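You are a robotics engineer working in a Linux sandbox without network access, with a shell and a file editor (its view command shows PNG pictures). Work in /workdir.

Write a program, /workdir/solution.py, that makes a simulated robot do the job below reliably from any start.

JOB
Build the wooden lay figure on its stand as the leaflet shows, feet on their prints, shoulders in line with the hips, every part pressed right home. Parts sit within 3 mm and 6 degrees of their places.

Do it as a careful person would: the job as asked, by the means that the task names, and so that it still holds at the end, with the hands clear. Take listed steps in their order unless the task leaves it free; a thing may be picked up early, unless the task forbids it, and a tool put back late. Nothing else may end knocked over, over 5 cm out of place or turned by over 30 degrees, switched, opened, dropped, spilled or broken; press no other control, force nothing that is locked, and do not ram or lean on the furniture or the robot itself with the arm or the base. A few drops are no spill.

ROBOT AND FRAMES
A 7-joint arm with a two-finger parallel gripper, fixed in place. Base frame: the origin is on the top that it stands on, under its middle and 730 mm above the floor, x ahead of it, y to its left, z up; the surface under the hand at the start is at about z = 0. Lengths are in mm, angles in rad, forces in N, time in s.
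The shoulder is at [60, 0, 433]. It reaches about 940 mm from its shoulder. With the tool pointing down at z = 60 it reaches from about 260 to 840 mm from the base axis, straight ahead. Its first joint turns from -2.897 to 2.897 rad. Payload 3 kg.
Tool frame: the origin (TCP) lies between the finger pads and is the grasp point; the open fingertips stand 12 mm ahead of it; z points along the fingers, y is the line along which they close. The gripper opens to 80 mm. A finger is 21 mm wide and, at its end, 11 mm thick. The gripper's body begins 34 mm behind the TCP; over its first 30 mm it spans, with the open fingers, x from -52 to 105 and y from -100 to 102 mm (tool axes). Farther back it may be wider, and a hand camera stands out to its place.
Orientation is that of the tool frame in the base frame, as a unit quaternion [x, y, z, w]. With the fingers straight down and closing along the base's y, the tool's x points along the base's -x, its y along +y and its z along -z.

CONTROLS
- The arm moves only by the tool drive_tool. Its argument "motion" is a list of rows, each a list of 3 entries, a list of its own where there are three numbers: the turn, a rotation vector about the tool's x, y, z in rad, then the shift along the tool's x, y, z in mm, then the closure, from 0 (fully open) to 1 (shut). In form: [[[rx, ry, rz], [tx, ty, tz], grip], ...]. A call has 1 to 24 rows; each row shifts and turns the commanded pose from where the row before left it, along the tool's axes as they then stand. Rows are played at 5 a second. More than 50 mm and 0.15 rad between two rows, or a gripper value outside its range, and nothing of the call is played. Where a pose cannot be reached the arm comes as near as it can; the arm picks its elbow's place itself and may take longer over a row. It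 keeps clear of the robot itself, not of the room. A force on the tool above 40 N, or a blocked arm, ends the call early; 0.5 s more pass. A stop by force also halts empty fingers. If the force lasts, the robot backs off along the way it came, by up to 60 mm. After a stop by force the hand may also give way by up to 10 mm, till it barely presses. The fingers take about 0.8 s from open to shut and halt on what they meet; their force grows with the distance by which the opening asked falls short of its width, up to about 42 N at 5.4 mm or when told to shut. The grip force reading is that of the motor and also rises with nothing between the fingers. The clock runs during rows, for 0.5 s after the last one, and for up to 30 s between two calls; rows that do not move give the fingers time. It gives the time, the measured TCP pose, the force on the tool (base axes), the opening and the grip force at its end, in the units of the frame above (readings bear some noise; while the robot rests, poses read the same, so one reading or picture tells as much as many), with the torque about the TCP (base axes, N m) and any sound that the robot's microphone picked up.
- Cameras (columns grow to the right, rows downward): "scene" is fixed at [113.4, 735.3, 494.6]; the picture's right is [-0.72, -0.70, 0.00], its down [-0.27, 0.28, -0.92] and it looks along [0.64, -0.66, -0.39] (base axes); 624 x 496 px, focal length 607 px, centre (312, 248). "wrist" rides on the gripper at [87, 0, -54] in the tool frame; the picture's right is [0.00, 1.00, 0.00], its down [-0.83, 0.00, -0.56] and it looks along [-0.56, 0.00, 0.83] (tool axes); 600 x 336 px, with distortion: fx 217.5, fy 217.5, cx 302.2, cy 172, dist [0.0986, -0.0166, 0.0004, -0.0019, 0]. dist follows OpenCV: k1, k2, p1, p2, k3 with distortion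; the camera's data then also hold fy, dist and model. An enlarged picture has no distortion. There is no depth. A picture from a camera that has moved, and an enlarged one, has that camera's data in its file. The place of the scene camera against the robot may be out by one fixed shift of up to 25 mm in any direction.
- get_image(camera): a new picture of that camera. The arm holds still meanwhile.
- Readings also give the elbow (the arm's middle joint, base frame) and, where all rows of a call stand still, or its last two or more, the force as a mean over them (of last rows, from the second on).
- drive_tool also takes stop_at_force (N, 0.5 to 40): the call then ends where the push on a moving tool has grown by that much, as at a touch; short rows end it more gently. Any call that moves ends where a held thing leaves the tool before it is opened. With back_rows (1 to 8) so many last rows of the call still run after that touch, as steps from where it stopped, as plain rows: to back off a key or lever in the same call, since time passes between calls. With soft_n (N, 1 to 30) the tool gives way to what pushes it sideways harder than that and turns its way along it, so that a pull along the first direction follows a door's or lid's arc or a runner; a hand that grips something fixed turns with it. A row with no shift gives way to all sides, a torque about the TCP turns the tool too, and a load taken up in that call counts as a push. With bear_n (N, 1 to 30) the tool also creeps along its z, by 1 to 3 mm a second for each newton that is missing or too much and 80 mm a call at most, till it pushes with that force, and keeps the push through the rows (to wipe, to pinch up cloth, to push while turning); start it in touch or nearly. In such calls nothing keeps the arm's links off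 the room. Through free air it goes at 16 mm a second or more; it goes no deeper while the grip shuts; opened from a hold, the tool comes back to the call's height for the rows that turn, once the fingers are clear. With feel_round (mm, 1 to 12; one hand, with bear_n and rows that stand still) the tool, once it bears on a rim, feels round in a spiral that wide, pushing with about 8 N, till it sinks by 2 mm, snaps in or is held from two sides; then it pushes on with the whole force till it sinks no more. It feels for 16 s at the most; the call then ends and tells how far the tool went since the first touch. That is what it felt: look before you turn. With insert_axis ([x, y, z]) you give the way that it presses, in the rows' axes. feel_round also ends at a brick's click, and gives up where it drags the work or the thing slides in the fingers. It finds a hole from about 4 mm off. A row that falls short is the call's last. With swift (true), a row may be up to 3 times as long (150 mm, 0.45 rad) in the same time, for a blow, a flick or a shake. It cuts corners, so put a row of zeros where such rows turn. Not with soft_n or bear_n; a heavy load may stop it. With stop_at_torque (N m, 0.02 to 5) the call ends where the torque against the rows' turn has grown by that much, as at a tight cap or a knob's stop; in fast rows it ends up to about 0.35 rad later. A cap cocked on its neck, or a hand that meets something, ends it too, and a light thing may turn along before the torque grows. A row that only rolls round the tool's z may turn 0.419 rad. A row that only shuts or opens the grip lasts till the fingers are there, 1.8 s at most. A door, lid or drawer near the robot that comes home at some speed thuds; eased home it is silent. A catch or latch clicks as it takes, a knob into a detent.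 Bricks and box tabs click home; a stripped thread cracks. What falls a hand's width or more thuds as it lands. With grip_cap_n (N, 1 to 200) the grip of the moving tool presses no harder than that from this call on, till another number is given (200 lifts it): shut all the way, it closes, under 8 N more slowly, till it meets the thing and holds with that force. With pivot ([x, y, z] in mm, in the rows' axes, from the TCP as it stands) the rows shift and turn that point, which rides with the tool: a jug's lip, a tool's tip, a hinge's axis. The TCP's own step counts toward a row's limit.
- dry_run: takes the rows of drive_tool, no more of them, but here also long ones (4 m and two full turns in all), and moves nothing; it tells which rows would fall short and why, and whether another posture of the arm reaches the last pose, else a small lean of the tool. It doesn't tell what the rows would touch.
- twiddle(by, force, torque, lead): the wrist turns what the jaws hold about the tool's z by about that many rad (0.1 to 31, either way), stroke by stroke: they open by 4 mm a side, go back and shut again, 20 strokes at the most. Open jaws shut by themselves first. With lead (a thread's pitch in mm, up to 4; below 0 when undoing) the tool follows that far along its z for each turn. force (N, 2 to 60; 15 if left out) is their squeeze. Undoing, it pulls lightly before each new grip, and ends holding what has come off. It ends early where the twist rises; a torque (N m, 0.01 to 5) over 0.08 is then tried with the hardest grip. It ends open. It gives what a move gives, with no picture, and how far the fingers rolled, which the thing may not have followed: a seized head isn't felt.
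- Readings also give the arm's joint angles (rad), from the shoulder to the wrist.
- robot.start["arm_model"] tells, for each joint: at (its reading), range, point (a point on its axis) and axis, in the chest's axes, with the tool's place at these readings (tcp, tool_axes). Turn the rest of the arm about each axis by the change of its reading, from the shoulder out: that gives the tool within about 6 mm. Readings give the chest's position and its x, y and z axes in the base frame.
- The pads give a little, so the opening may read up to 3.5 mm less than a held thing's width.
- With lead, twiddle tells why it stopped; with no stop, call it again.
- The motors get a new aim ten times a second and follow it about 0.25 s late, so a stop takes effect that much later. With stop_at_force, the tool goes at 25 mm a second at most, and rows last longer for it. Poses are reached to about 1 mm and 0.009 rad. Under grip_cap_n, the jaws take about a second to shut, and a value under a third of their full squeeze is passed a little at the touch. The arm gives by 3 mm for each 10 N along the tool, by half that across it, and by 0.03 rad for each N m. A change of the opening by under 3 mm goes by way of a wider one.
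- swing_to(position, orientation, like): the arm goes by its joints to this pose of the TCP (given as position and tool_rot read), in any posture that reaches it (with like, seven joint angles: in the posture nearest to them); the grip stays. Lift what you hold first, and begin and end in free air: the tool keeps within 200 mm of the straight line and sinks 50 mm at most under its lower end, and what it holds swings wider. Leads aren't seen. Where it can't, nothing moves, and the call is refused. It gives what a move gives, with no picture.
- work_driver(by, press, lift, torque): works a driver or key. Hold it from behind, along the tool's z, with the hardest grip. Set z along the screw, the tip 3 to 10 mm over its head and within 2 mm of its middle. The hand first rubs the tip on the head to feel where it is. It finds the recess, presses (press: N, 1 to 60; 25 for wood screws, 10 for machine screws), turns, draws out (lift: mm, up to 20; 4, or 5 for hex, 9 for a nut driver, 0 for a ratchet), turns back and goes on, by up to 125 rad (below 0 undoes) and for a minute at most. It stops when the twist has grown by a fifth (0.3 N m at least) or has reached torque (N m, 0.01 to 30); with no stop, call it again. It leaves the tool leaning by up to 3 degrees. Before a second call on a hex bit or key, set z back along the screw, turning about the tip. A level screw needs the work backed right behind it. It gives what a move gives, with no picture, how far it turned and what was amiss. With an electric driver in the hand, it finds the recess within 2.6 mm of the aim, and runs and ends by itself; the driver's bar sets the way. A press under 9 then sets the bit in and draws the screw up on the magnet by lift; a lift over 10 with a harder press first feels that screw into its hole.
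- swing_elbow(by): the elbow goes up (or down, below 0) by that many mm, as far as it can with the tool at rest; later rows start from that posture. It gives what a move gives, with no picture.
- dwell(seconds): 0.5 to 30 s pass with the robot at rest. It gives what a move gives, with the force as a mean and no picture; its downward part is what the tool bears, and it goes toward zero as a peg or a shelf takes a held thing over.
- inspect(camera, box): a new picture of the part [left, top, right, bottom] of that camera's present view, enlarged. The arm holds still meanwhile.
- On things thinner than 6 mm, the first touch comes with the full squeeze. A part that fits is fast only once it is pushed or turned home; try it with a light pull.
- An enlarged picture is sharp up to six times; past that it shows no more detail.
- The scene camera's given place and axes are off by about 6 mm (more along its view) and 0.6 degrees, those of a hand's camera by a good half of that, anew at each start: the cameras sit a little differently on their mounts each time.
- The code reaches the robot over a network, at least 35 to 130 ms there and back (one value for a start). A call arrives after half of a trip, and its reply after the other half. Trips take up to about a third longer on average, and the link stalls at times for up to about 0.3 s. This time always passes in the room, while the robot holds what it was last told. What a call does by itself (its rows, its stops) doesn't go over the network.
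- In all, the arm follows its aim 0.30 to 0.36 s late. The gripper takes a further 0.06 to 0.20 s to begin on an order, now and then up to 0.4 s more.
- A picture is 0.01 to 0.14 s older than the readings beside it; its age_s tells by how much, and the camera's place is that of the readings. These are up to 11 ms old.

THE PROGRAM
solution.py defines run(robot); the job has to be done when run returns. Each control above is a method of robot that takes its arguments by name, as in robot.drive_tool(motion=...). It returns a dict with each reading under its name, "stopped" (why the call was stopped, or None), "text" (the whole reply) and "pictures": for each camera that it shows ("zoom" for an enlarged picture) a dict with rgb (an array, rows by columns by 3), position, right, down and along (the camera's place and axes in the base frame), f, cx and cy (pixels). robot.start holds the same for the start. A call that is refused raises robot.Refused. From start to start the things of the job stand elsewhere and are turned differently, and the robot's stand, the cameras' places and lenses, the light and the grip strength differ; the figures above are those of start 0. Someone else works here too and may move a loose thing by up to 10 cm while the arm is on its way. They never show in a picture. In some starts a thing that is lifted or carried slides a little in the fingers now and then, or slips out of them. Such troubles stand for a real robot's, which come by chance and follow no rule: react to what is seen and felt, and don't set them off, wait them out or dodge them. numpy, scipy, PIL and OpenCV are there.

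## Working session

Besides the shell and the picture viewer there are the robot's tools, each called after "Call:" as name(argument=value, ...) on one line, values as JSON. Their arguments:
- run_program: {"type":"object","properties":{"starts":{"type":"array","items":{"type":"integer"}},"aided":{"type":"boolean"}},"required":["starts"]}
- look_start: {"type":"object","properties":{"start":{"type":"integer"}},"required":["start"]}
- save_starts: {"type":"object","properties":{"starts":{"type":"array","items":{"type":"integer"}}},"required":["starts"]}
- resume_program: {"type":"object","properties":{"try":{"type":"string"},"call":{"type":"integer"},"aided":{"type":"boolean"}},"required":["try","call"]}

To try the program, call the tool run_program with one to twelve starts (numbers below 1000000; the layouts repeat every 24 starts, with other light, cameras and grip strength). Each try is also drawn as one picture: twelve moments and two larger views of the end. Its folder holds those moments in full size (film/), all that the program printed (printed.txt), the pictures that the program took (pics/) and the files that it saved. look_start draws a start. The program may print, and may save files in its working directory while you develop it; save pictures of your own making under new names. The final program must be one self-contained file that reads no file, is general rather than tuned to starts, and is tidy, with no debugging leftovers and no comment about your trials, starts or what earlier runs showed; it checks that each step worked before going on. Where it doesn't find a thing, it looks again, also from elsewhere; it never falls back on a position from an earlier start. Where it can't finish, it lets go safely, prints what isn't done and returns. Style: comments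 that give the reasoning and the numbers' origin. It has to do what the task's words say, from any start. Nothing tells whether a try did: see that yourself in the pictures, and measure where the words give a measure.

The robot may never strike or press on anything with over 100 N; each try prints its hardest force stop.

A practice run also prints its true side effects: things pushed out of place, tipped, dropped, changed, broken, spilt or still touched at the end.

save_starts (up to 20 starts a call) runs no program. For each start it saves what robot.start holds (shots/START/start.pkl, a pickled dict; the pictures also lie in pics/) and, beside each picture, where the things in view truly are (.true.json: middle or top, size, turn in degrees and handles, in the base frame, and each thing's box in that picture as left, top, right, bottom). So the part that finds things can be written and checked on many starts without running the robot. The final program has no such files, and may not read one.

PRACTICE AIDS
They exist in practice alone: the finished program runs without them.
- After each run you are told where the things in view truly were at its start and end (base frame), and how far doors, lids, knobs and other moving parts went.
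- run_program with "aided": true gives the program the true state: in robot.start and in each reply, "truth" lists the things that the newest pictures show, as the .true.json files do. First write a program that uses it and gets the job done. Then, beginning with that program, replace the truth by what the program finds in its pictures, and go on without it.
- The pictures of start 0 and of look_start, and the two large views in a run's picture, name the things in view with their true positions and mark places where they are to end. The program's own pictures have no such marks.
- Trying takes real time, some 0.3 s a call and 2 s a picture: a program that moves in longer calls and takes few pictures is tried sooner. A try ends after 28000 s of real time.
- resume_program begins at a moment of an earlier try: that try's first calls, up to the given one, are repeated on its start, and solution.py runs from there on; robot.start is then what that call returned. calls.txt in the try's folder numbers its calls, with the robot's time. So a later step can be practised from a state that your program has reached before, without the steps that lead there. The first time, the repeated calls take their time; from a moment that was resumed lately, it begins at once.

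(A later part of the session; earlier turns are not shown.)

```bash
cd /workdir && ls && wc -l src/*.py && cat build.sh py && cat src/a_geom.py src/b_shapes.py
```

```text
__pycache__
build.sh
dev.py
exp
ml.py
mont.py
mount10.npy
mount9.npy
pics
py
runs
shots
solution.py
src
start0
t
t_arm.py
t_bias.py
t_cal.py
t_cal2.py
t_prof.py
t_rect.py
t_shape.py
v
  217 src/a_geom.py
  142 src/b_shapes.py
  182 src/c_fit.py
  175 src/d_robot.py
  164 src/e_space.py
   63 src/f_find.py
  219 src/g_parts.py
  242 src/h_world.py
  182 src/i_plan.py
 1586 total
#!/bin/bash
cd /workdir; cat src/*.py $1 > solution.py; python3 -m py_compile solution.py && wc -l solution.py
#!/bin/bash
cd /workdir; PYTHONPATH=$PYTHONPATH:/workdir exec python3 "$@"
import heapq
from copy import copy
from functools import cache, cached_property
from itertools import count, product

import cv2
import numpy as np
from scipy import ndimage
from scipy.optimize import linear_sum_assignment
from scipy.spatial import ConvexHull, cKDTree
from scipy.spatial.transform import Rotation

# ---------------------------------------------------------------------------
# Poses: 4 x 4 matrices, mm and rad.
# ---------------------------------------------------------------------------
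EX, EY, EZ = np.eye(3)


def pose(rot=np.eye(3), at=(0, 0, 0)):
    m = np.zeros((*np.shape(rot)[:-2], 4, 4))
    m[..., :3, :3], m[..., :3, 3], m[..., 3, 3] = rot, at, 1
    return m


def shift(x, y, z):
    return pose(at=(x, y, z))


def turn(vector):
    return pose(Rotation.from_rotvec(vector).as_matrix())


def rotvec(rot):
    """For turns of less than half a round."""
    sine = (rot[..., [2, 0, 1], [1, 2, 0]] - rot[..., [1, 2, 0], [2, 0, 1]]) / 2
    cosine = (rot[..., 0, 0] + rot[..., 1, 1] + rot[..., 2, 2] - 1) / 2
    return unit(sine) * np.arctan2(norm(sine), cosine)[..., None]


def inv(m):
    return np.linalg.inv(m)


def apply(m, points):
    return np.asarray(points) @ m[:3, :3].T + m[:3, 3]


def norm(v):
    return np.sqrt(np.einsum("...i,...i", v, v))


def unit(v):
    return v / (norm(v)[..., None] + 1e-12)


def step(six):
    """The pose for a small shift (first three) and turn (last three)."""
    return shift(*six[:3]) @ turn(six[3:])


def unstep(m):
    return np.r_[m[:3, 3], rotvec(m)]


def angle_between(a, b):
    return np.arccos(np.clip(unit(a) @ unit(b), -1, 1))


def swing(a, b):
    """The shortest turn that takes direction a to direction b."""
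    axis = np.cross(a, b)
    return turn(unit(axis if norm(axis) > 1e-9 else np.cross(a, [.6, .8, 0])) * angle_between(a, b))


def heading(m):
    return np.arctan2(m[1, 0], m[0, 0])


def circle(n):
    return np.arange(n) * 2 * np.pi / n


def grid(*ranges):
    return np.stack(np.meshgrid(*ranges, indexing="ij"), -1).reshape(-1, len(ranges))


# ---------------------------------------------------------------------------
# Shapes: stacks of convex rings ("lofts"), with their edges ready to be
# compared with pictures.
# ---------------------------------------------------------------------------
LIGHT, DARK, STEEL, MARK = range(4)  # pale wood, stained wood, metal, flat paint or hole
SIDES = 24


def lathe(profile, stuff, where=np.eye(4)):
    """Rings round z from rows of (z, radius) or (z, x radius, y radius)."""
    a = circle(SIDES)
    rings = [np.c_[row[1] * np.cos(a), row[-1] * np.sin(a), np.full(SIDES, row[0])] for row in profile]
    return apply(where, rings), stuff


def prism(outline, z0, z1, stuff, where=np.eye(4)):
    return apply(where, [np.c_[outline, np.full(len(outline), z)] for z in (z0, z1)]), stuff


def box(low, high, stuff=STEEL, where=np.eye(4)):
    corners = [(low[0], low[1]), (high[0], low[1]), (high[0], high[1]), (low[0], high[1])]
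    return prism(corners, low[2], high[2], stuff, where)


def ball(centre, radius, stuff):
    a = np.radians([-80, -60, -40, -20, 0, 20, 40, 60, 80])
    return lathe(np.c_[radius * np.sin(a), radius * np.cos(a)], stuff, shift(*centre))


def thin(points, gap):
    """One point for each cube of that size."""
    return points[np.unique(np.floor(points / gap) @ [1, 4096, 4096 ** 2], return_index=True)[1]]


def surface(rings, gap):
    """Points all over a loft, at most `gap` mm apart."""
    grid = np.concatenate([0 * rings[:1] + rings[0].mean(0), rings, 0 * rings[:1] + rings[-1].mean(0)])
    grid = np.concatenate([grid, grid[:, :1]], 1)
    for _ in range(2):
        grid = np.concatenate([np.linspace(a, b, int(norm(b - a).max() / gap) + 2)
                               for a, b in zip(grid[:-1], grid[1:])]).swapaxes(0, 1)
    return grid.reshape(-1, 3)


class Shape:
    """Edge samples (every `gap` mm), convex blocks and points on the skin of a list of lofts."""

    def __init__(self, lofts, gap=0.8):
        samples, self.lofts, self.planes, self.blocks = [], lofts, [], []
        for rings, stuff in lofts:
            after = np.roll(rings, -1, 1)
            faces = unit(np.cross(after[1:] - rings[:-1], rings[1:] - after[:-1]))
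            caps = unit(np.cross(rings, after).sum(1))
            walls = np.concatenate([-caps[:1, None] + 0 * rings[:1], faces, caps[-1:, None] + 0 * rings[:1]])
            for edges in ((rings, after, walls[:-1], walls[1:]),
                          (rings[:-1], rings[1:], np.roll(faces, 1, 1), faces)):
                a, b, left, right = (e.reshape(-1, 3) for e in edges)
                count = np.maximum(1, np.round(norm(b - a) / gap)).astype(int)
                k = np.repeat(np.arange(len(a)), count)
                part = (np.arange(len(k)) - (np.cumsum(count) - count)[k] + 0.5) / count[k]
                samples.append(np.c_[a[k] + part[:, None] * (b - a)[k], unit(b - a)[k], left[k], right[k],
                                     (norm(b - a) / count)[k], np.full(len(k), stuff)])
            for i in range(len(faces) if stuff != MARK else 0):
                block = rings[i:i + 2].reshape(-1, 3)
                normals = np.r_[np.resize(faces[i], (SIDES, 3)), [-caps[i], caps[i + 1]]]
                # Outer faces are set in a little, so that a shape doesn't hide its own outline.
                inset = np.r_[np.full(SIDES, 0.12), 0.12 * (i == 0), 0.12 * (i == len(faces) - 1)]
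                self.planes.append(np.c_[normals, inset - (normals @ block.T).max(1)])
                self.blocks.append((block, stuff))
        samples = np.concatenate(samples)
        self.points, self.tangents, self.left, self.right = (samples[:, i:i + 3] for i in (0, 3, 6, 9))
        self.lengths, self.stuff = samples[:, 12], samples[:, 13].astype(int)
        self.sharp = (self.left * self.right).sum(1) < 0.75
        self.planes = np.array(self.planes, np.float32)
        self.hearts = np.array([b.mean(0) for b, _ in self.blocks])
        self.spans = np.array([norm(b - b.mean(0)).max() for b, _ in self.blocks])
        self.centre = (self.points.min(0) + self.points.max(0)) / 2
        self.radius = norm(self.points - self.centre).max()
        self.skin = thin(np.concatenate([surface(rings, 2 * gap) for rings, _ in lofts]), 2.5 * gap)

    @cached_property
    def corners(self):
        """Points on which the shape can rest."""
        return thin(self.skin[ConvexHull(self.skin).vertices], 5)

    @cached_property
    def sparse_skin(self):
        return thin(self.skin, 4)

    @cached_property
    def filling(self):
        """A 1 mm grid of the points in its wood."""
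        points = grid(*map(np.arange, self.points.min(0), self.points.max(0)))
        return points[Shape([loft for loft in self.lofts if loft[1] <= DARK]).inside(points, 0.12)]

    @property
    def volume(self):
        return len(self.filling)

    @cached_property
    def core(self):
        return self.filling[np.random.default_rng(0).choice(self.volume, 100, replace=False)]

    def hides(self, eye, points):
        """Which points lie behind or inside the shape, seen from `eye` (all in its own frame)."""
        rays = unit(points - eye)
        aside = norm(np.cross(rays[:, None], self.hearts - eye))
        i, k = np.nonzero(aside < self.spans)
        planes = self.planes[k]
        a = planes[:, :, :3] @ eye.astype(np.float32) + planes[:, :, 3]
        b = (planes[:, :, :3] @ points[i, :, None].astype(np.float32))[:, :, 0] + planes[:, :, 3]
        t = a / np.where(a == b, 1e-9, a - b)
        hit = np.where(a > b, t, 0).max(1, initial=0) < np.where(a > b, 1, t).min(1, initial=1)
        return np.bincount(i[hit], minlength=len(points)) > 0

    def inside(self, points, margin=0.0):
        """Which points lie in the shape or within about `margin` of it."""
        i, k = np.nonzero(norm(points[:, None] - self.hearts) < self.spans + margin)
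        depth = (self.planes[k, :, :3] @ points[i, :, None].astype(np.float32))[:, :, 0] + self.planes[k, :, 3]
        return np.bincount(i[depth.max(1, initial=-1e9) < margin], minlength=len(points)) > 0

    def outline(self, eye, most):
        """Up to `most` visible edge samples, and for each whether it is an outline or only a crease."""
        sight = eye - self.points
        left, right = (self.left * sight).sum(1) > 0, (self.right * sight).sum(1) > 0
        rim = left != right
        k = np.flatnonzero(rim | (self.sharp & left & right))
        seen = np.cumsum(self.lengths[k] * norm(np.cross(self.tangents[k], unit(sight[k]))))
        k = np.unique(k[np.searchsorted(seen, (np.arange(most) + 0.5) * seen[-1] / most)])
        k = k[~self.hides(eye, self.points[k])]
        return k, rim[k]


# ---------------------------------------------------------------------------
# The kit. Sizes were measured in enlarged pictures of the parts. Each part's
# origin is the mouth of its bore (an arm's: the root of its peg), z is up as
# it sits in the figure, y is the figure's front.
# ---------------------------------------------------------------------------
PIN_LENGTH = 10.0
PEG_LENGTH = 15.8
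LEG_X = 14.4       # the stand's pins and the pelvis' bores, to either side of the middle
SHOULDER_X = 17.9  # the slots in the chest and in the rack, likewise
MAT_THICKNESS = 8.0
STAND_HEIGHT = 20.0


def pin(z, x=0.0):
    return lathe([(0, 2.47), (7.5, 2.47), (9, 2.03), (PIN_LENGTH, 1.2)], STEEL, shift(x, 0, z))


def oblong(a, b):
    return np.array([(-a, -b), (a, -b), (a, b), (-a, b)])


def bore(x=0.0):
    return lathe([(-0.05, 2.8), (0, 2.8)], MARK, shift(x, 0, 0))


def slots(z):
    return [prism(oblong(4.2, 2.3), z, z + 0.05, MARK, shift(s * SHOULDER_X, 0, 0)) for s in (-1, 1)]


def limb(a, b, profile):
    """A turned piece from a to b; the profile's heights are shares of that length."""
    span = np.subtract(b, a)
    return lathe([(row[0] * norm(span), *row[1:]) for row in profile], LIGHT, shift(*a) @ swing(EZ, span))


def toe(sections):
    """The front of a foot, from rows of (y, half width, underside, top)."""
    a = circle(SIDES)
    return np.array([np.c_[w * np.sin(a), np.full(SIDES, y), (high + low + (high - low) * np.cos(a)) / 2]
                     for y, w, low, high in sections]), LIGHT


def footprint(x):
    a = np.linspace(0, np.pi, 11)
    end = 9.62 * np.c_[np.cos(a), np.sin(a)]
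    return prism(np.r_[end + [x, 18.92], [x, -2.58] - end], 0, 0.05, MARK)


SHOULDER, ELBOW, WRIST, FINGERS = np.array([(19.4, 0, -2.0), (40.8, 0, -42.9), (22.9, 0, -75.6), (14.7, 0, -95.0)])
SHAPES = {name: Shape(lofts) for name, lofts in {
    "foot": [lathe([(0, 8.05), (10.8, 8.05), (13, 6.45)], LIGHT),
             lathe([(13, 5.4), (16.4, 7.55), (20, 6.35)], LIGHT), pin(20), bore(),
             toe([(6, 6, 0.3, 11), (12, 7.95, 0.2, 10.1), (18, 8.15, 0.2, 8.3), (23, 7.5, 0.2, 6.6),
                  (27, 5, 0.5, 4.3), (28, 2.7, 0.8, 3.1)])],
    "shin": [lathe([(0, 6.5), (12, 6.8), (24, 7.9), (36, 9.05), (44, 8.85), (52, 8.1), (56, 7)], LIGHT),
             pin(56), bore()],
    "thigh": [lathe([(0, 6), (2.5, 7.35), (6, 8.1), (9.5, 7.8), (12, 6.75)], DARK), pin(64), bore(),
              lathe([(12, 7.45), (24, 9.2), (36, 10.3), (48, 11.4), (56, 11.15), (61, 9.8), (64, 7.8)], LIGHT)],
    "pelvis": [lathe([(0, 24.6, 13.4), (1.5, 26, 15.2), (10, 26.1, 16.4), (19, 22.5, 15), (26.5, 18.5, 13.2),
                      (28, 16.5, 12.3)], LIGHT), pin(28), bore(-LEG_X), bore(LEG_X)],
    "waist": [lathe([(0, 9.45), (4, 12.1), (8.5, 12.9), (13, 12.15), (17, 9.5)], DARK), pin(17), bore()],
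    "chest": [lathe([(0, 15, 11), (1.5, 16.2, 12.8), (10, 19, 14.4), (23, 24, 16.9), (32, 26.7, 16.6),
                     (42, 27.4, 13.7), (44, 25.8, 12)], LIGHT), pin(44), bore(), *slots(44)],
    "neck": [lathe([(0, 7.4), (3, 7.25), (8, 6.6), (13, 6.7), (16, 6.5)], DARK), pin(16), bore()],
    "head": [lathe([(0, 5.85), (3, 8.2), (8, 10.2), (14, 11.85), (20, 12.65), (25, 11.85), (29, 10), (32, 6.85),
                    (34, 2)], LIGHT), bore()],
    "arm": [ball(SHOULDER, 8.8, DARK), ball(ELBOW, 6.55, DARK), ball(WRIST, 4.6, DARK),
            limb(SHOULDER, ELBOW, [(0.1, 5.85), (0.35, 7.7), (0.6, 7), (0.92, 5.9)]),
            limb(ELBOW, WRIST, [(0.08, 5.3), (0.35, 6.5), (0.6, 5.65), (0.94, 4.2)]),
            limb(WRIST, FINGERS, [(0.15, 3.6, 3.6), (0.45, 3.7, 4.5), (1, 2.5, 2.5)]),
            box((-4.6, -3.35, 0), (12, 3.35, 3.7)),
            (np.array([np.c_[oblong(a, b), [z] * 4] for z, a, b in
                       ((-PEG_LENGTH, 2.8, 1.0), (-13.4, 3.85, 2), (0, 3.85, 2))]), STEEL)],
}.items()}
HEIGHT = {"foot": 20, "shin": 56, "thigh": 64, "pelvis": 28, "waist": 17, "chest": 44, "neck": 16, "head": 34}


def leaflet_steps():
    """The leaflet's steps 2 to 10: each a kind of part and its places on the stand."""
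    z = 0
    for kind in ("foot", "shin", "thigh", "pelvis", "waist", "chest", "arm", "neck", "head"):
        if kind == "arm":
            yield kind, [shift(0, 0, z) @ turn(a * EZ) @ shift(SHOULDER_X, 0, 0) for a in circle(2)]
        else:
            yield kind, [shift(x, 0, z) for x in ((-LEG_X, LEG_X) if kind in ("foot", "shin", "thigh") else (0,))]
            z += HEIGHT[kind]


STEPS = list(leaflet_steps())

# The stand, the mat and the rack for the arms are one piece, the bench. Its origin is the middle of the stand's top.
MAT_LEVEL = -STAND_HEIGHT
TABLE_LEVEL = MAT_LEVEL - MAT_THICKNESS
MAT_LOW, MAT_HIGH = np.array([-310, -160]), np.array([310, 180])
RACK_TOP = shift(-190, -85, MAT_LEVEL + 109.3)
RACK_SLOTS = [RACK_TOP @ turn(a * EZ) @ shift(SHOULDER_X, 0, 0) for a in (0, np.pi)]
PRINTS = Shape([footprint(-LEG_X), footprint(LEG_X), pin(0, -LEG_X), pin(0, LEG_X)])
DISC = Shape([lathe([(MAT_LEVEL, 60), (-6, 60), (0, 54)], DARK)], gap=1.5)
MAT = Shape([box((*MAT_LOW, TABLE_LEVEL), (*MAT_HIGH, MAT_LEVEL))], gap=4)
MAT_RIM = MAT.points[MAT.points[:, 2] == MAT_LEVEL]
RACK = Shape([box(low, high, where=RACK_TOP) for low, high in (
    ((-26.2, -8, -19), (26.2, 8, 0)), ((-8, -7.5, -104.3), (8, 7.5, -19)), ((-25, -15, -109.3), (25, 15, -104.3)))],
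    gap=1.2)

# The leaflet leans back by 30 degrees; its origin is the middle of its lower edge. Its two darkest drawings
# (middle x and z, half width and height) serve as landmarks.
LEAFLET_LEAN = turn([np.radians(30), 0, 0])
DRAWINGS = [(-150, 45, 35, 35), (150, 218, 45, 20)]
LEAFLET = Shape([box((-210, -2, 0), (210, 0, 304), where=LEAFLET_LEAN)] + [
    lathe([(0, a, b), (0.05, a, b)], MARK, LEAFLET_LEAN @ shift(x, 0, z) @ swing(EZ, EY))
    for x, z, a, b in DRAWINGS], gap=4)

# The robot's own foot plate, the drum under it and the column on it, in the base frame.
PLATE = Shape([box((-20, -131, 58), (147, 213, 100)), lathe([(0, 125), (58, 125)], STEEL),
               lathe([(100, 73, 93), (150, 70, 70), (240, 60, 60), (400, 60, 60)], STEEL, shift(60, 0, 0))], gap=3)

# ---------------------------------------------------------------------------
# The hand, in the tool frame, measured in the scene camera's pictures.
# ---------------------------------------------------------------------------
GROOVE = 2.5  # where the two V grooves of a pad cross, along z
HALF_TURN = turn([0, 0, np.pi])
# Boxes (low corner, high corner). A finger is given for y > 0, with its pad's face at y = 0.
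FINGER_BOXES = np.array([((-9.8, 0, -7.5), (9.8, 15, 9.5)),     # the pad
                         ((-7, 0, 9.5), (7, 15, 12.3)),         # its tip, between the cut corners
                         ((-10.5, 6.5, -14), (10.5, 21, -7.5)),  # the slant
                         ((-11, 10, -36), (11, 26, -14))])
PALM_BOXES = np.array([((-21, -101, -105), (21, 103, -33)),     # the body
                       ((-53, -18, -87), (-21, 18, -45)),       # the plug opposite the camera
                       ((72, -15, -88), (110, 15, -48)),        # the camera
                       ((21, -8, -98), (80, 8, -66)),           # its rod
                       ((-34, -95, -145), (34, 103, -105)),     # buttons and cable of the last link
                       ((-46, -46, -250), (46, 46, -96))])      # the last link
FINGER = Shape([box(*b) for b in FINGER_BOXES + [[-0.3], [0.3]]], gap=4)
PALM = Shape([box(*b) for b in PALM_BOXES], gap=20)


def hand_blockers(view):
    """The parts of the hand that may hide things in a view, each with its pose."""
    fingers = [(FINGER, view.tool @ side @ shift(0, view.opening / 2, 0)) for side in (np.eye(4), HALF_TURN)]
    return fingers + ([] if view.name == "wrist" else [(PALM, view.tool)])
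```

```bash
cd /workdir && cat src/c_fit.py src/d_robot.py
```

```text
# ---------------------------------------------------------------------------
# Fitting shapes to the edges in pictures.
# ---------------------------------------------------------------------------
class View:
    """A picture without distortion, with the camera's pose and the hand's state at that moment."""

    def __init__(self, name, picture, eye, tool, opening):
        self.name, self.eye, self.tool, self.opening = name, eye, tool, opening
        self.rgb = np.asarray(picture["rgb"], np.uint8)
        self.f = picture["f"]
        self.middle = np.array([picture["cx"], picture["cy"]]) - 0.5  # pixel centres at whole numbers
        self.size = np.array(self.rgb.shape[1::-1])

    @cached_property
    def smooth(self):
        return cv2.GaussianBlur(self.rgb.astype(np.float32), (0, 0), 0.7)

    def project(self, points):
        local = apply(inv(self.eye), points)
        return self.f * local[..., :2] / np.maximum(local[..., 2:], 1) + self.middle

    def shows(self, pixels, border=0):
        return ((pixels >= border) & (pixels <= self.size - 1 - border)).all(-1)

    def grain(self, point):
        """The size of a pixel at the point, in mm."""
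        return apply(inv(self.eye), point)[2] / self.f

    def rays(self, pixels):
        flat = (np.asarray(pixels) - self.middle) / self.f
        return np.concatenate([flat, np.ones_like(flat[..., :1])], -1) @ self.eye[:3, :3].T

    def on_level(self, pixels, z):
        rays = self.rays(pixels)
        return self.eye[:3, 3] + rays * (z - self.eye[2, 3]) / np.minimum(rays[..., 2:], -1e-3)

    def draw(self, shape, where, stuffs=(LIGHT, DARK, STEEL), mask=None):
        """The shape's silhouette as a mask."""
        mask = np.zeros(self.rgb.shape[:2], np.uint8) if mask is None else mask
        blocks = [b for b, stuff in shape.blocks if stuff in stuffs]
        if blocks:
            pixels = np.clip(self.project(apply(where, np.concatenate(blocks))), -3e4, 3e4)
            for corners in np.split((pixels * 8).astype(np.int32), np.cumsum([len(b) for b in blocks])[:-1]):
                cv2.fillConvexPoly(mask, cv2.convexHull(corners), 1, shift=3)
        return mask

    def edges_across(self, pixels, normals, reach, stuff):
        """The four best edges on a line of +-reach pixels through each point: (offsets, strengths 0..1)."""
        along = np.arange(-reach - 2, reach + 3)
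        sideways = normals[:, ::-1] * [1, -1]
        colours = 0
        for aside in (-1.5, 0, 1.5):
            at = (pixels + aside * sideways)[:, None] + along[:, None] * normals[:, None]
            colours = colours + cv2.remap(self.smooth, at.astype(np.float32), None, cv2.INTER_LINEAR,
                                          borderMode=cv2.BORDER_REPLICATE) / 3
        light, warmth = colours.mean(2), colours[..., 0] - colours[..., 2]
        level = ndimage.uniform_filter1d(light, 9, axis=1)[:, 1:-1] + 25
        fall = warmth[:, :-2] - warmth[:, 2:]
        # Wood is warmer than nearly all that lies behind it, so a rise in warmth counts for less there.
        fall = np.where((stuff <= DARK)[:, None] & (fall < 0), 0.5 * fall, fall)
        slope = np.hypot(light[:, :-2] - light[:, 2:], 1.2 * fall) / level
        before, here, after = slope[:, :-2], slope[:, 1:-1], slope[:, 2:]
        peaks = np.where((here >= before) & (here > after), here, 0)
        best = np.argsort(-peaks, 1)[:, :4]
        before, here, after, peak = (np.take_along_axis(v, best, 1) for v in (before, here, after, peaks))
        between = np.clip(0.5 * (before - after) / np.minimum(before - 2 * here + after, -1e-9), -0.5, 0.5)
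        # A contrast of 8 % counts half: about that of the mat's grid lines; the parts' outlines have 30 % or more.
        return best - reach + between, peak ** 2 / (peak ** 2 + 0.08 ** 2) * np.sqrt(peak / (
            peak.max(1, keepdims=True) + 1e-9))


class Body:
    """A shape with a pose in the base frame or, when held, in the tool frame.

    `doubt` says how far the pose may be off: three shifts and three turns, in the axes `about`.
    """

    def __init__(self, shape, where, doubt=(5, 5, 5, 0.2, 0.2, 0.2), held=False, about=np.eye(4)):
        self.shape, self.pose, self.held = shape, where.copy(), held
        self.doubt, self.about, self.expected = np.array(doubt, float), about, where.copy()
        self.support, self.spread, self.seen = 0.0, self.doubt, 0

    def place_in(self, view):
        return view.tool @ self.pose if self.held else self.pose


def hidden(view, points, blockers):
    """Which points lie behind one of the blockers, each a shape with its pose."""
    eye, result = view.eye[:3, 3], np.zeros(len(points), bool)
    sight = unit(points - eye)
    for shape, place in blockers:
        if norm(np.cross(sight, apply(place, shape.centre) - eye)).min(initial=1e9) < shape.radius:
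            back = inv(place)
            result |= shape.hides(apply(back, eye), apply(back, points))
    return result


def outline_in(view, body, blockers, most=140):
    """The body's visible edge points: own coordinates, pixels, outward normals, weights and stuff."""
    where, eye = body.place_in(view), view.eye[:3, 3]
    k, rim = body.shape.outline(apply(inv(where), eye), most)
    points = apply(where, body.shape.points[k])
    pixels = view.project(points)
    keep = view.shows(pixels, 3) & ~hidden(view, points, blockers)
    k, rim, points, pixels = k[keep], rim[keep], points[keep], pixels[keep]
    tangents = unit(view.project(points + 0.1 * body.shape.tangents[k] @ where[:3, :3].T) - pixels)
    normals = tangents[:, ::-1] * [1, -1]
    outward = view.project(points + 0.1 * (body.shape.left[k] + body.shape.right[k]) @ where[:3, :3].T) - pixels
    normals *= np.where((normals * outward).sum(1) < 0, -1, 1)[:, None]
    stuff = np.where(rim, body.shape.stuff[k], MARK)
    return body.shape.points[k], pixels, normals, np.where(rim, 1.0, 0.35), stuff


def fit(bodies, views, searches, others=(), cameras=None):
    """Move the bodies till their outlines lie on edges in all the views.

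    `searches` gives, round by round, how many mm to look to either side. `others` only hide things.
    `cameras` maps a camera's name to the doubt in its own pose; the corrections found are returned.
    """
    cameras = cameras or {}
    names, first_view = list(cameras), 6 * (len(bodies) + len(cameras))
    fixes = {name: np.eye(4) for name in names}
    # Each view may also be displaced by the noise of the pose readings, about 0.1 mm.
    doubts = np.concatenate([b.doubt for b in bodies] + [cameras[n] for n in names] + [[0.12] * 2 * len(views)])
    prior = np.diag(1 / doubts ** 2)
    for search in searches:
        rows, offsets, strengths, weights, owners, grain = [], [], [], [], [], []
        for v, view in enumerate(views):
            hand = hand_blockers(view)
            for b, body in enumerate(bodies):
                blockers = hand + [(o.shape, o.place_in(view)) for o in [*bodies, *others] if o is not body]
                own, pixels, normals, weight, stuff = outline_in(view, body, blockers)
                if len(own) < 5:
                    continue
                to_camera = inv(view.eye) @ body.place_in(view)
                x = apply(to_camera, own)
                mm = x[:, 2].mean() / view.f  # mm per pixel
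                offset, strength = view.edges_across(pixels, normals, int(np.clip(search / mm, 2, 40)) + 1, stuff)
                push = np.c_[normals, -(normals * x[:, :2]).sum(1) / x[:, 2]] * (view.f * mm / x[:, 2:])
                row = np.zeros((len(own), len(doubts)))
                own_push = push @ (to_camera @ body.about)[:3, :3]
                row[:, 6 * b:6 * b + 6] = np.c_[own_push, np.cross(apply(inv(body.about), own), own_push)]
                if view.name in cameras:
                    c = 6 * (len(bodies) + names.index(view.name))
                    row[:, c:c + 6] = -np.c_[push, np.cross(x, push)]
                if not (body.held and view.name == "wrist"):
                    row[:, first_view + 2 * v:first_view + 2 * v + 2] = normals
                rows.append(row), offsets.append(offset * mm), strengths.append(strength), weights.append(weight)
                owners.append(np.full(len(own), b)), grain.append(np.full(len(own), np.hypot(0.12, 0.7 * mm)))
        if not rows:
            break
        rows, offsets, strengths, weights, owners, grain = map(
            np.concatenate, (rows, offsets, strengths, weights, owners, grain))
        so_far = np.concatenate([unstep(inv(b.expected @ b.about) @ b.pose @ b.about) for b in bodies]
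                                + [unstep(fixes[n]) for n in names] + [np.zeros(2 * len(views))])
        change = np.zeros(len(doubts))
        # Every edge near a point pulls on it; the window narrows so that the consistent ones win.
        for width in np.geomspace(0.6 * search, 0.15 * search, 8):
            width = np.maximum(width, grain)
            near = strengths * np.exp(-0.5 * ((offsets - (rows @ change)[:, None]) / width[:, None]) ** 2)
            total = near.sum(1) + 1e-9
            # Neighbouring points err together: about four of them tell as much as one.
            pull = weights * total / (total + 0.25) / (4 * width ** 2)
            info = rows.T @ (rows * pull[:, None]) + prior
            change = np.linalg.solve(info, rows.T @ (pull * (near * offsets).sum(1) / total) - prior @ so_far)
        miss = (offsets - (rows @ change)[:, None]) / (1.6 * grain[:, None])
        agree = (strengths * np.exp(-0.5 * miss ** 2)).max(1)
        spread = np.sqrt(np.diag(np.linalg.inv(info)))
        for b, body in enumerate(bodies):
            body.pose = body.pose @ body.about @ step(change[6 * b:6 * b + 6]) @ inv(body.about)
            mine = weights * (owners == b)
            body.seen, body.spread = mine.sum(), spread[6 * b:6 * b + 6]
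            body.support = (mine * agree).sum() / (mine.sum() + 5)
        for n, name in enumerate(names):
            fix = step(change[6 * (len(bodies) + n):][:6])
            fixes[name] = fixes[name] @ fix
            for view in views:
                if view.name == name:
                    view.eye = view.eye @ fix
    return fixes


# ---------------------------------------------------------------------------
# The robot: its kinematics, its moves and its cameras.
# ---------------------------------------------------------------------------
DOWN = pose(np.diag([-1.0, 1.0, -1.0]))  # fingers down, closing along y
FULLY_OPEN = 80.0
TOUCH = 8.0  # N: well above the readings' noise, and too little to shift the mat


class Trouble(Exception):
    """A step did not work out; whoever catches this has to look again."""


class Kinematics:
    """The arm model of robot.start, for many postures at once."""

    def __init__(self, start):
        model, chest = start["arm_model"], pose(np.transpose(start["chest axes"]), start["chest position"])
        self.zero = np.array(model["at"])
        # The model is good to about 6 mm, so a little of each end of a joint's range is left unused.
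        self.low, self.high = (np.array(model["range"]) + [0.05, -0.05]).T
        self.points = apply(chest, model["point"])
        self.axes = unit(np.array(model["axis"]) @ chest[:3, :3].T)
        self.crosses = np.cross(np.eye(3), self.axes[:, None])
        self.tool = chest @ pose(np.transpose(model["tool_axes"]), model["tcp"])

    def forward(self, q):
        """For each posture: the tool's pose, a point on each joint's axis, and those axes."""
        moved, points, axes = np.tile(np.eye(4), (len(q), 1, 1)), [], []
        for point, axis, cross, angle in zip(self.points, self.axes, self.crosses, (q - self.zero).T[..., None, None]):
            rot = moved[:, :3, :3]
            points.append(rot @ point + moved[:, :3, 3])
            axes.append(rot @ axis)
            moved[:, :3, :3] = rot @ (np.eye(3) + np.sin(angle) * cross + (1 - np.cos(angle)) * (cross @ cross))
            moved[:, :3, 3] = points[-1] - moved[:, :3, :3] @ point
        return moved @ self.tool, np.stack(points, 1), np.stack(axes, 1)

    def guess(self, goals, twist):
        """Elbow up and facing the wrist, the last joint taking up the tool's heading."""
        wrist = goals[:, :3, 3] - 200 * goals[:, :3, 2] - self.points[0]
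        facing = np.arctan2(wrist[:, 1], wrist[:, 0])
        roll = facing - np.arctan2(goals[:, 1, 0] + goals[:, 0, 1], goals[:, 0, 0] - goals[:, 1, 1]) + np.pi - twist
        middle = (self.low[6] + self.high[6]) / 2
        q = np.tile([0, 0.4, 0, 1.9, 0, 0.9, 0], (len(goals), 1)) + np.outer(twist != 0, [0, 0, 0, 0.8, 0, -0.7, 0])
        q[:, 0], q[:, 4], q[:, 6] = facing, twist, (roll - middle + np.pi) % (2 * np.pi) - np.pi + middle
        return q

    def solve(self, goals, seed=None, twist=0.0):
        """Postures for the tool poses, and the strain of each: 0 is easy, 1 is awkward, inf is out of reach.

        They lie near the `seed` posture or, without one, have the forearm rolled by about `twist`.
        """
        goals = np.reshape(goals, (-1, 4, 4))
        twist = np.broadcast_to(twist, len(goals))
        q = self.guess(goals, twist) if seed is None else np.tile(seed, (len(goals), 1))
        for round_ in range(32):
            tools, points, axes = self.forward(q)
            # Lengths are counted in units of 300 mm, about a link, to weigh as much as angles.
            miss = np.c_[(goals - tools)[:, :3, 3] / 300, rotvec(goals[:, :3, :3] @ tools[:, :3, :3].swapaxes(1, 2))]
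            rates = np.concatenate([np.cross(axes, tools[:, None, :3, 3] - points) / 300, axes], 2)
            agility = rates.swapaxes(1, 2) @ rates
            if seed is not None and abs(miss).max() < 1e-4:
                break
            urge = (rates @ miss[..., None])[..., 0]
            rates = rates * ~((q <= self.low) & (urge < 0) | (q >= self.high) & (urge > 0))[..., None]
            # The spare joint keeps the elbow up and the forearm as asked; the last rounds only close the gap.
            wish = np.zeros_like(q)
            if seed is None and round_ < 20:
                wish[:, 2], wish[:, 4] = -0.3 * q[:, 2] * (twist == 0), 0.1 * (twist - q[:, 4])
            rest = miss - (wish[:, None] @ rates)[:, 0]
            damped = rates.swapaxes(1, 2) @ rates + 1e-3 * np.eye(6)
            change = wish + (rates @ np.linalg.solve(damped, rest[..., None]))[..., 0]
            q = np.clip(q + change * np.minimum(1, 0.35 / (abs(change).max(1, keepdims=True) + 1e-9)),
                        self.low, self.high)
        agility = np.sqrt(np.maximum(np.linalg.eigvalsh(agility)[:, 0], 0))
        to_limit = np.minimum(q - self.low, self.high - q).min(1)
        strain = np.clip(1 - agility / 0.3, 0, 1) + 0.7 * np.clip(1 - to_limit / 0.3, 0, 1) + 0.3 * abs(q[:, 2])
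        return q, np.where((norm(miss) < 0.003) & (agility > 0.06), strain, np.inf)


def camera_pose(picture):
    u, _, v = np.linalg.svd(np.c_[picture["right"], picture["down"], picture["along"]])
    return pose(u @ v, picture["position"])


class Robot:
    """The controls, with the latest readings and what is known of the cameras' true places."""

    def __init__(self, controls):
        self.controls, self.lenses = controls, controls.start["pictures"]
        self.kinematics = Kinematics(controls.start)
        self.sounds, self.closure = [], 0.0
        self.read(controls.start)
        self.given_mount = inv(self.tool) @ camera_pose(self.lenses["wrist"])
        self.mount = self.given_mount
        self.scene_eye = camera_pose(self.lenses["scene"])

    def read(self, reply):
        self.tool = pose(Rotation.from_quat(reply["tool_rot"]).as_matrix(), reply["position"])
        self.q, self.opening = np.array(reply["joint angles"]), reply["grip_width"]
        self.force, self.stopped = np.array(reply["force"]), reply["stopped"]
        self.sounds += [line for line in reply["text"].splitlines() if line.startswith("heard")]

    def rows_to(self, goal, pace):
        """Rows for a straight move of at most `pace` mm a row. They count from the measured pose."""
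        way, spin = (goal - self.tool)[:3, 3], rotvec(inv(self.tool) @ goal)
        count = int(max(norm(way) / pace, norm(spin) / 0.1)) + 1
        return [[(spin / count).tolist(), (way / count @ (self.tool @ turn(spin * i / count))[:3, :3]).tolist(),
                 self.closure] for i in range(count)]

    def play(self, rows, **options):
        """Play the rows; True if they ran to their end."""
        for first in range(0, len(rows), 24):
            self.read(self.controls.drive_tool(motion=rows[first:first + 24], **options))
            if self.stopped:
                return False
        return True

    def pause(self, count=1):
        return [[[0, 0, 0], [0, 0, 0], self.closure]] * count

    def drive(self, goal, pace=20.0, **options):
        return self.play(self.rows_to(goal, pace) + self.pause(), **options)

    def feel_to(self, goal, pace=5.0):
        """A straight move among things, which stops at a touch."""
        if not self.drive(goal, pace, stop_at_force=TOUCH):
            raise Trouble(f"a move was stopped ({self.stopped})")

    def settle(self, goal, point, within=0.35):
        """A move ends up to 1 mm off. The readings show that, so shift by what a point of the tool still lacks."""
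        for _ in range(4):
            left = apply(goal, point) - apply(self.tool, point)
            if norm(left) < within:
                break
            self.feel_to(shift(*left) @ self.tool)

    def open_to(self, width):
        closure = float(np.clip(1 - width / FULLY_OPEN, 0, 1))
        if closure != self.closure:
            self.closure = closure
            self.play(self.pause(3))

    def swing(self, goal, q):
        try:
            self.read(self.controls.swing_to(position=goal[:3, 3].tolist(), like=q.tolist(),
                                             orientation=Rotation.from_matrix(goal[:3, :3]).as_quat().tolist()))
        except self.controls.Refused as refusal:
            raise Trouble(f"the arm refused a swing ({refusal})") from refusal
        if self.stopped:
            raise Trouble(f"a swing was stopped ({self.stopped})")

    def eye(self, camera):
        return self.tool @ self.mount if camera == "wrist" else self.scene_eye

    def look(self, point=None, half=0.0, camera="wrist"):
        """A picture of `half` mm above and below a point or, without one, of all that the camera sees."""
        lens = self.lenses[camera]
        size = np.array(np.shape(lens["rgb"])[1::-1])
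        middle, extent = size / 2, size / 2
        if point is not None:
            local = apply(inv(self.eye(camera)), point)
            flat = local[:2] / max(local[2], 1)
            k1, k2 = lens.get("dist", (0, 0))[:2]
            spread = min(flat @ flat, 2.5)  # that of the wrist picture's corners
            middle = lens["f"] * flat * (1 + k1 * spread + k2 * spread ** 2) + [lens["cx"], lens["cy"]]
            extent = extent * np.clip(half * lens["f"] / max(local[2], 1) / extent[1], 1 / 6, 1)
            middle = np.clip(middle, extent, size - extent)
        corners = np.round(np.r_[middle - extent, middle + extent]).astype(int).tolist()
        picture = self.controls.inspect(camera=camera, box=corners)["pictures"]["zoom"]
        if camera == "wrist":
            # The camera's axes come with more digits than the tool's.
            self.tool = pose((camera_pose(picture) @ inv(self.given_mount))[:3, :3], self.tool[:3, 3])
        return View(camera, picture, self.eye(camera), self.tool, self.opening)
```

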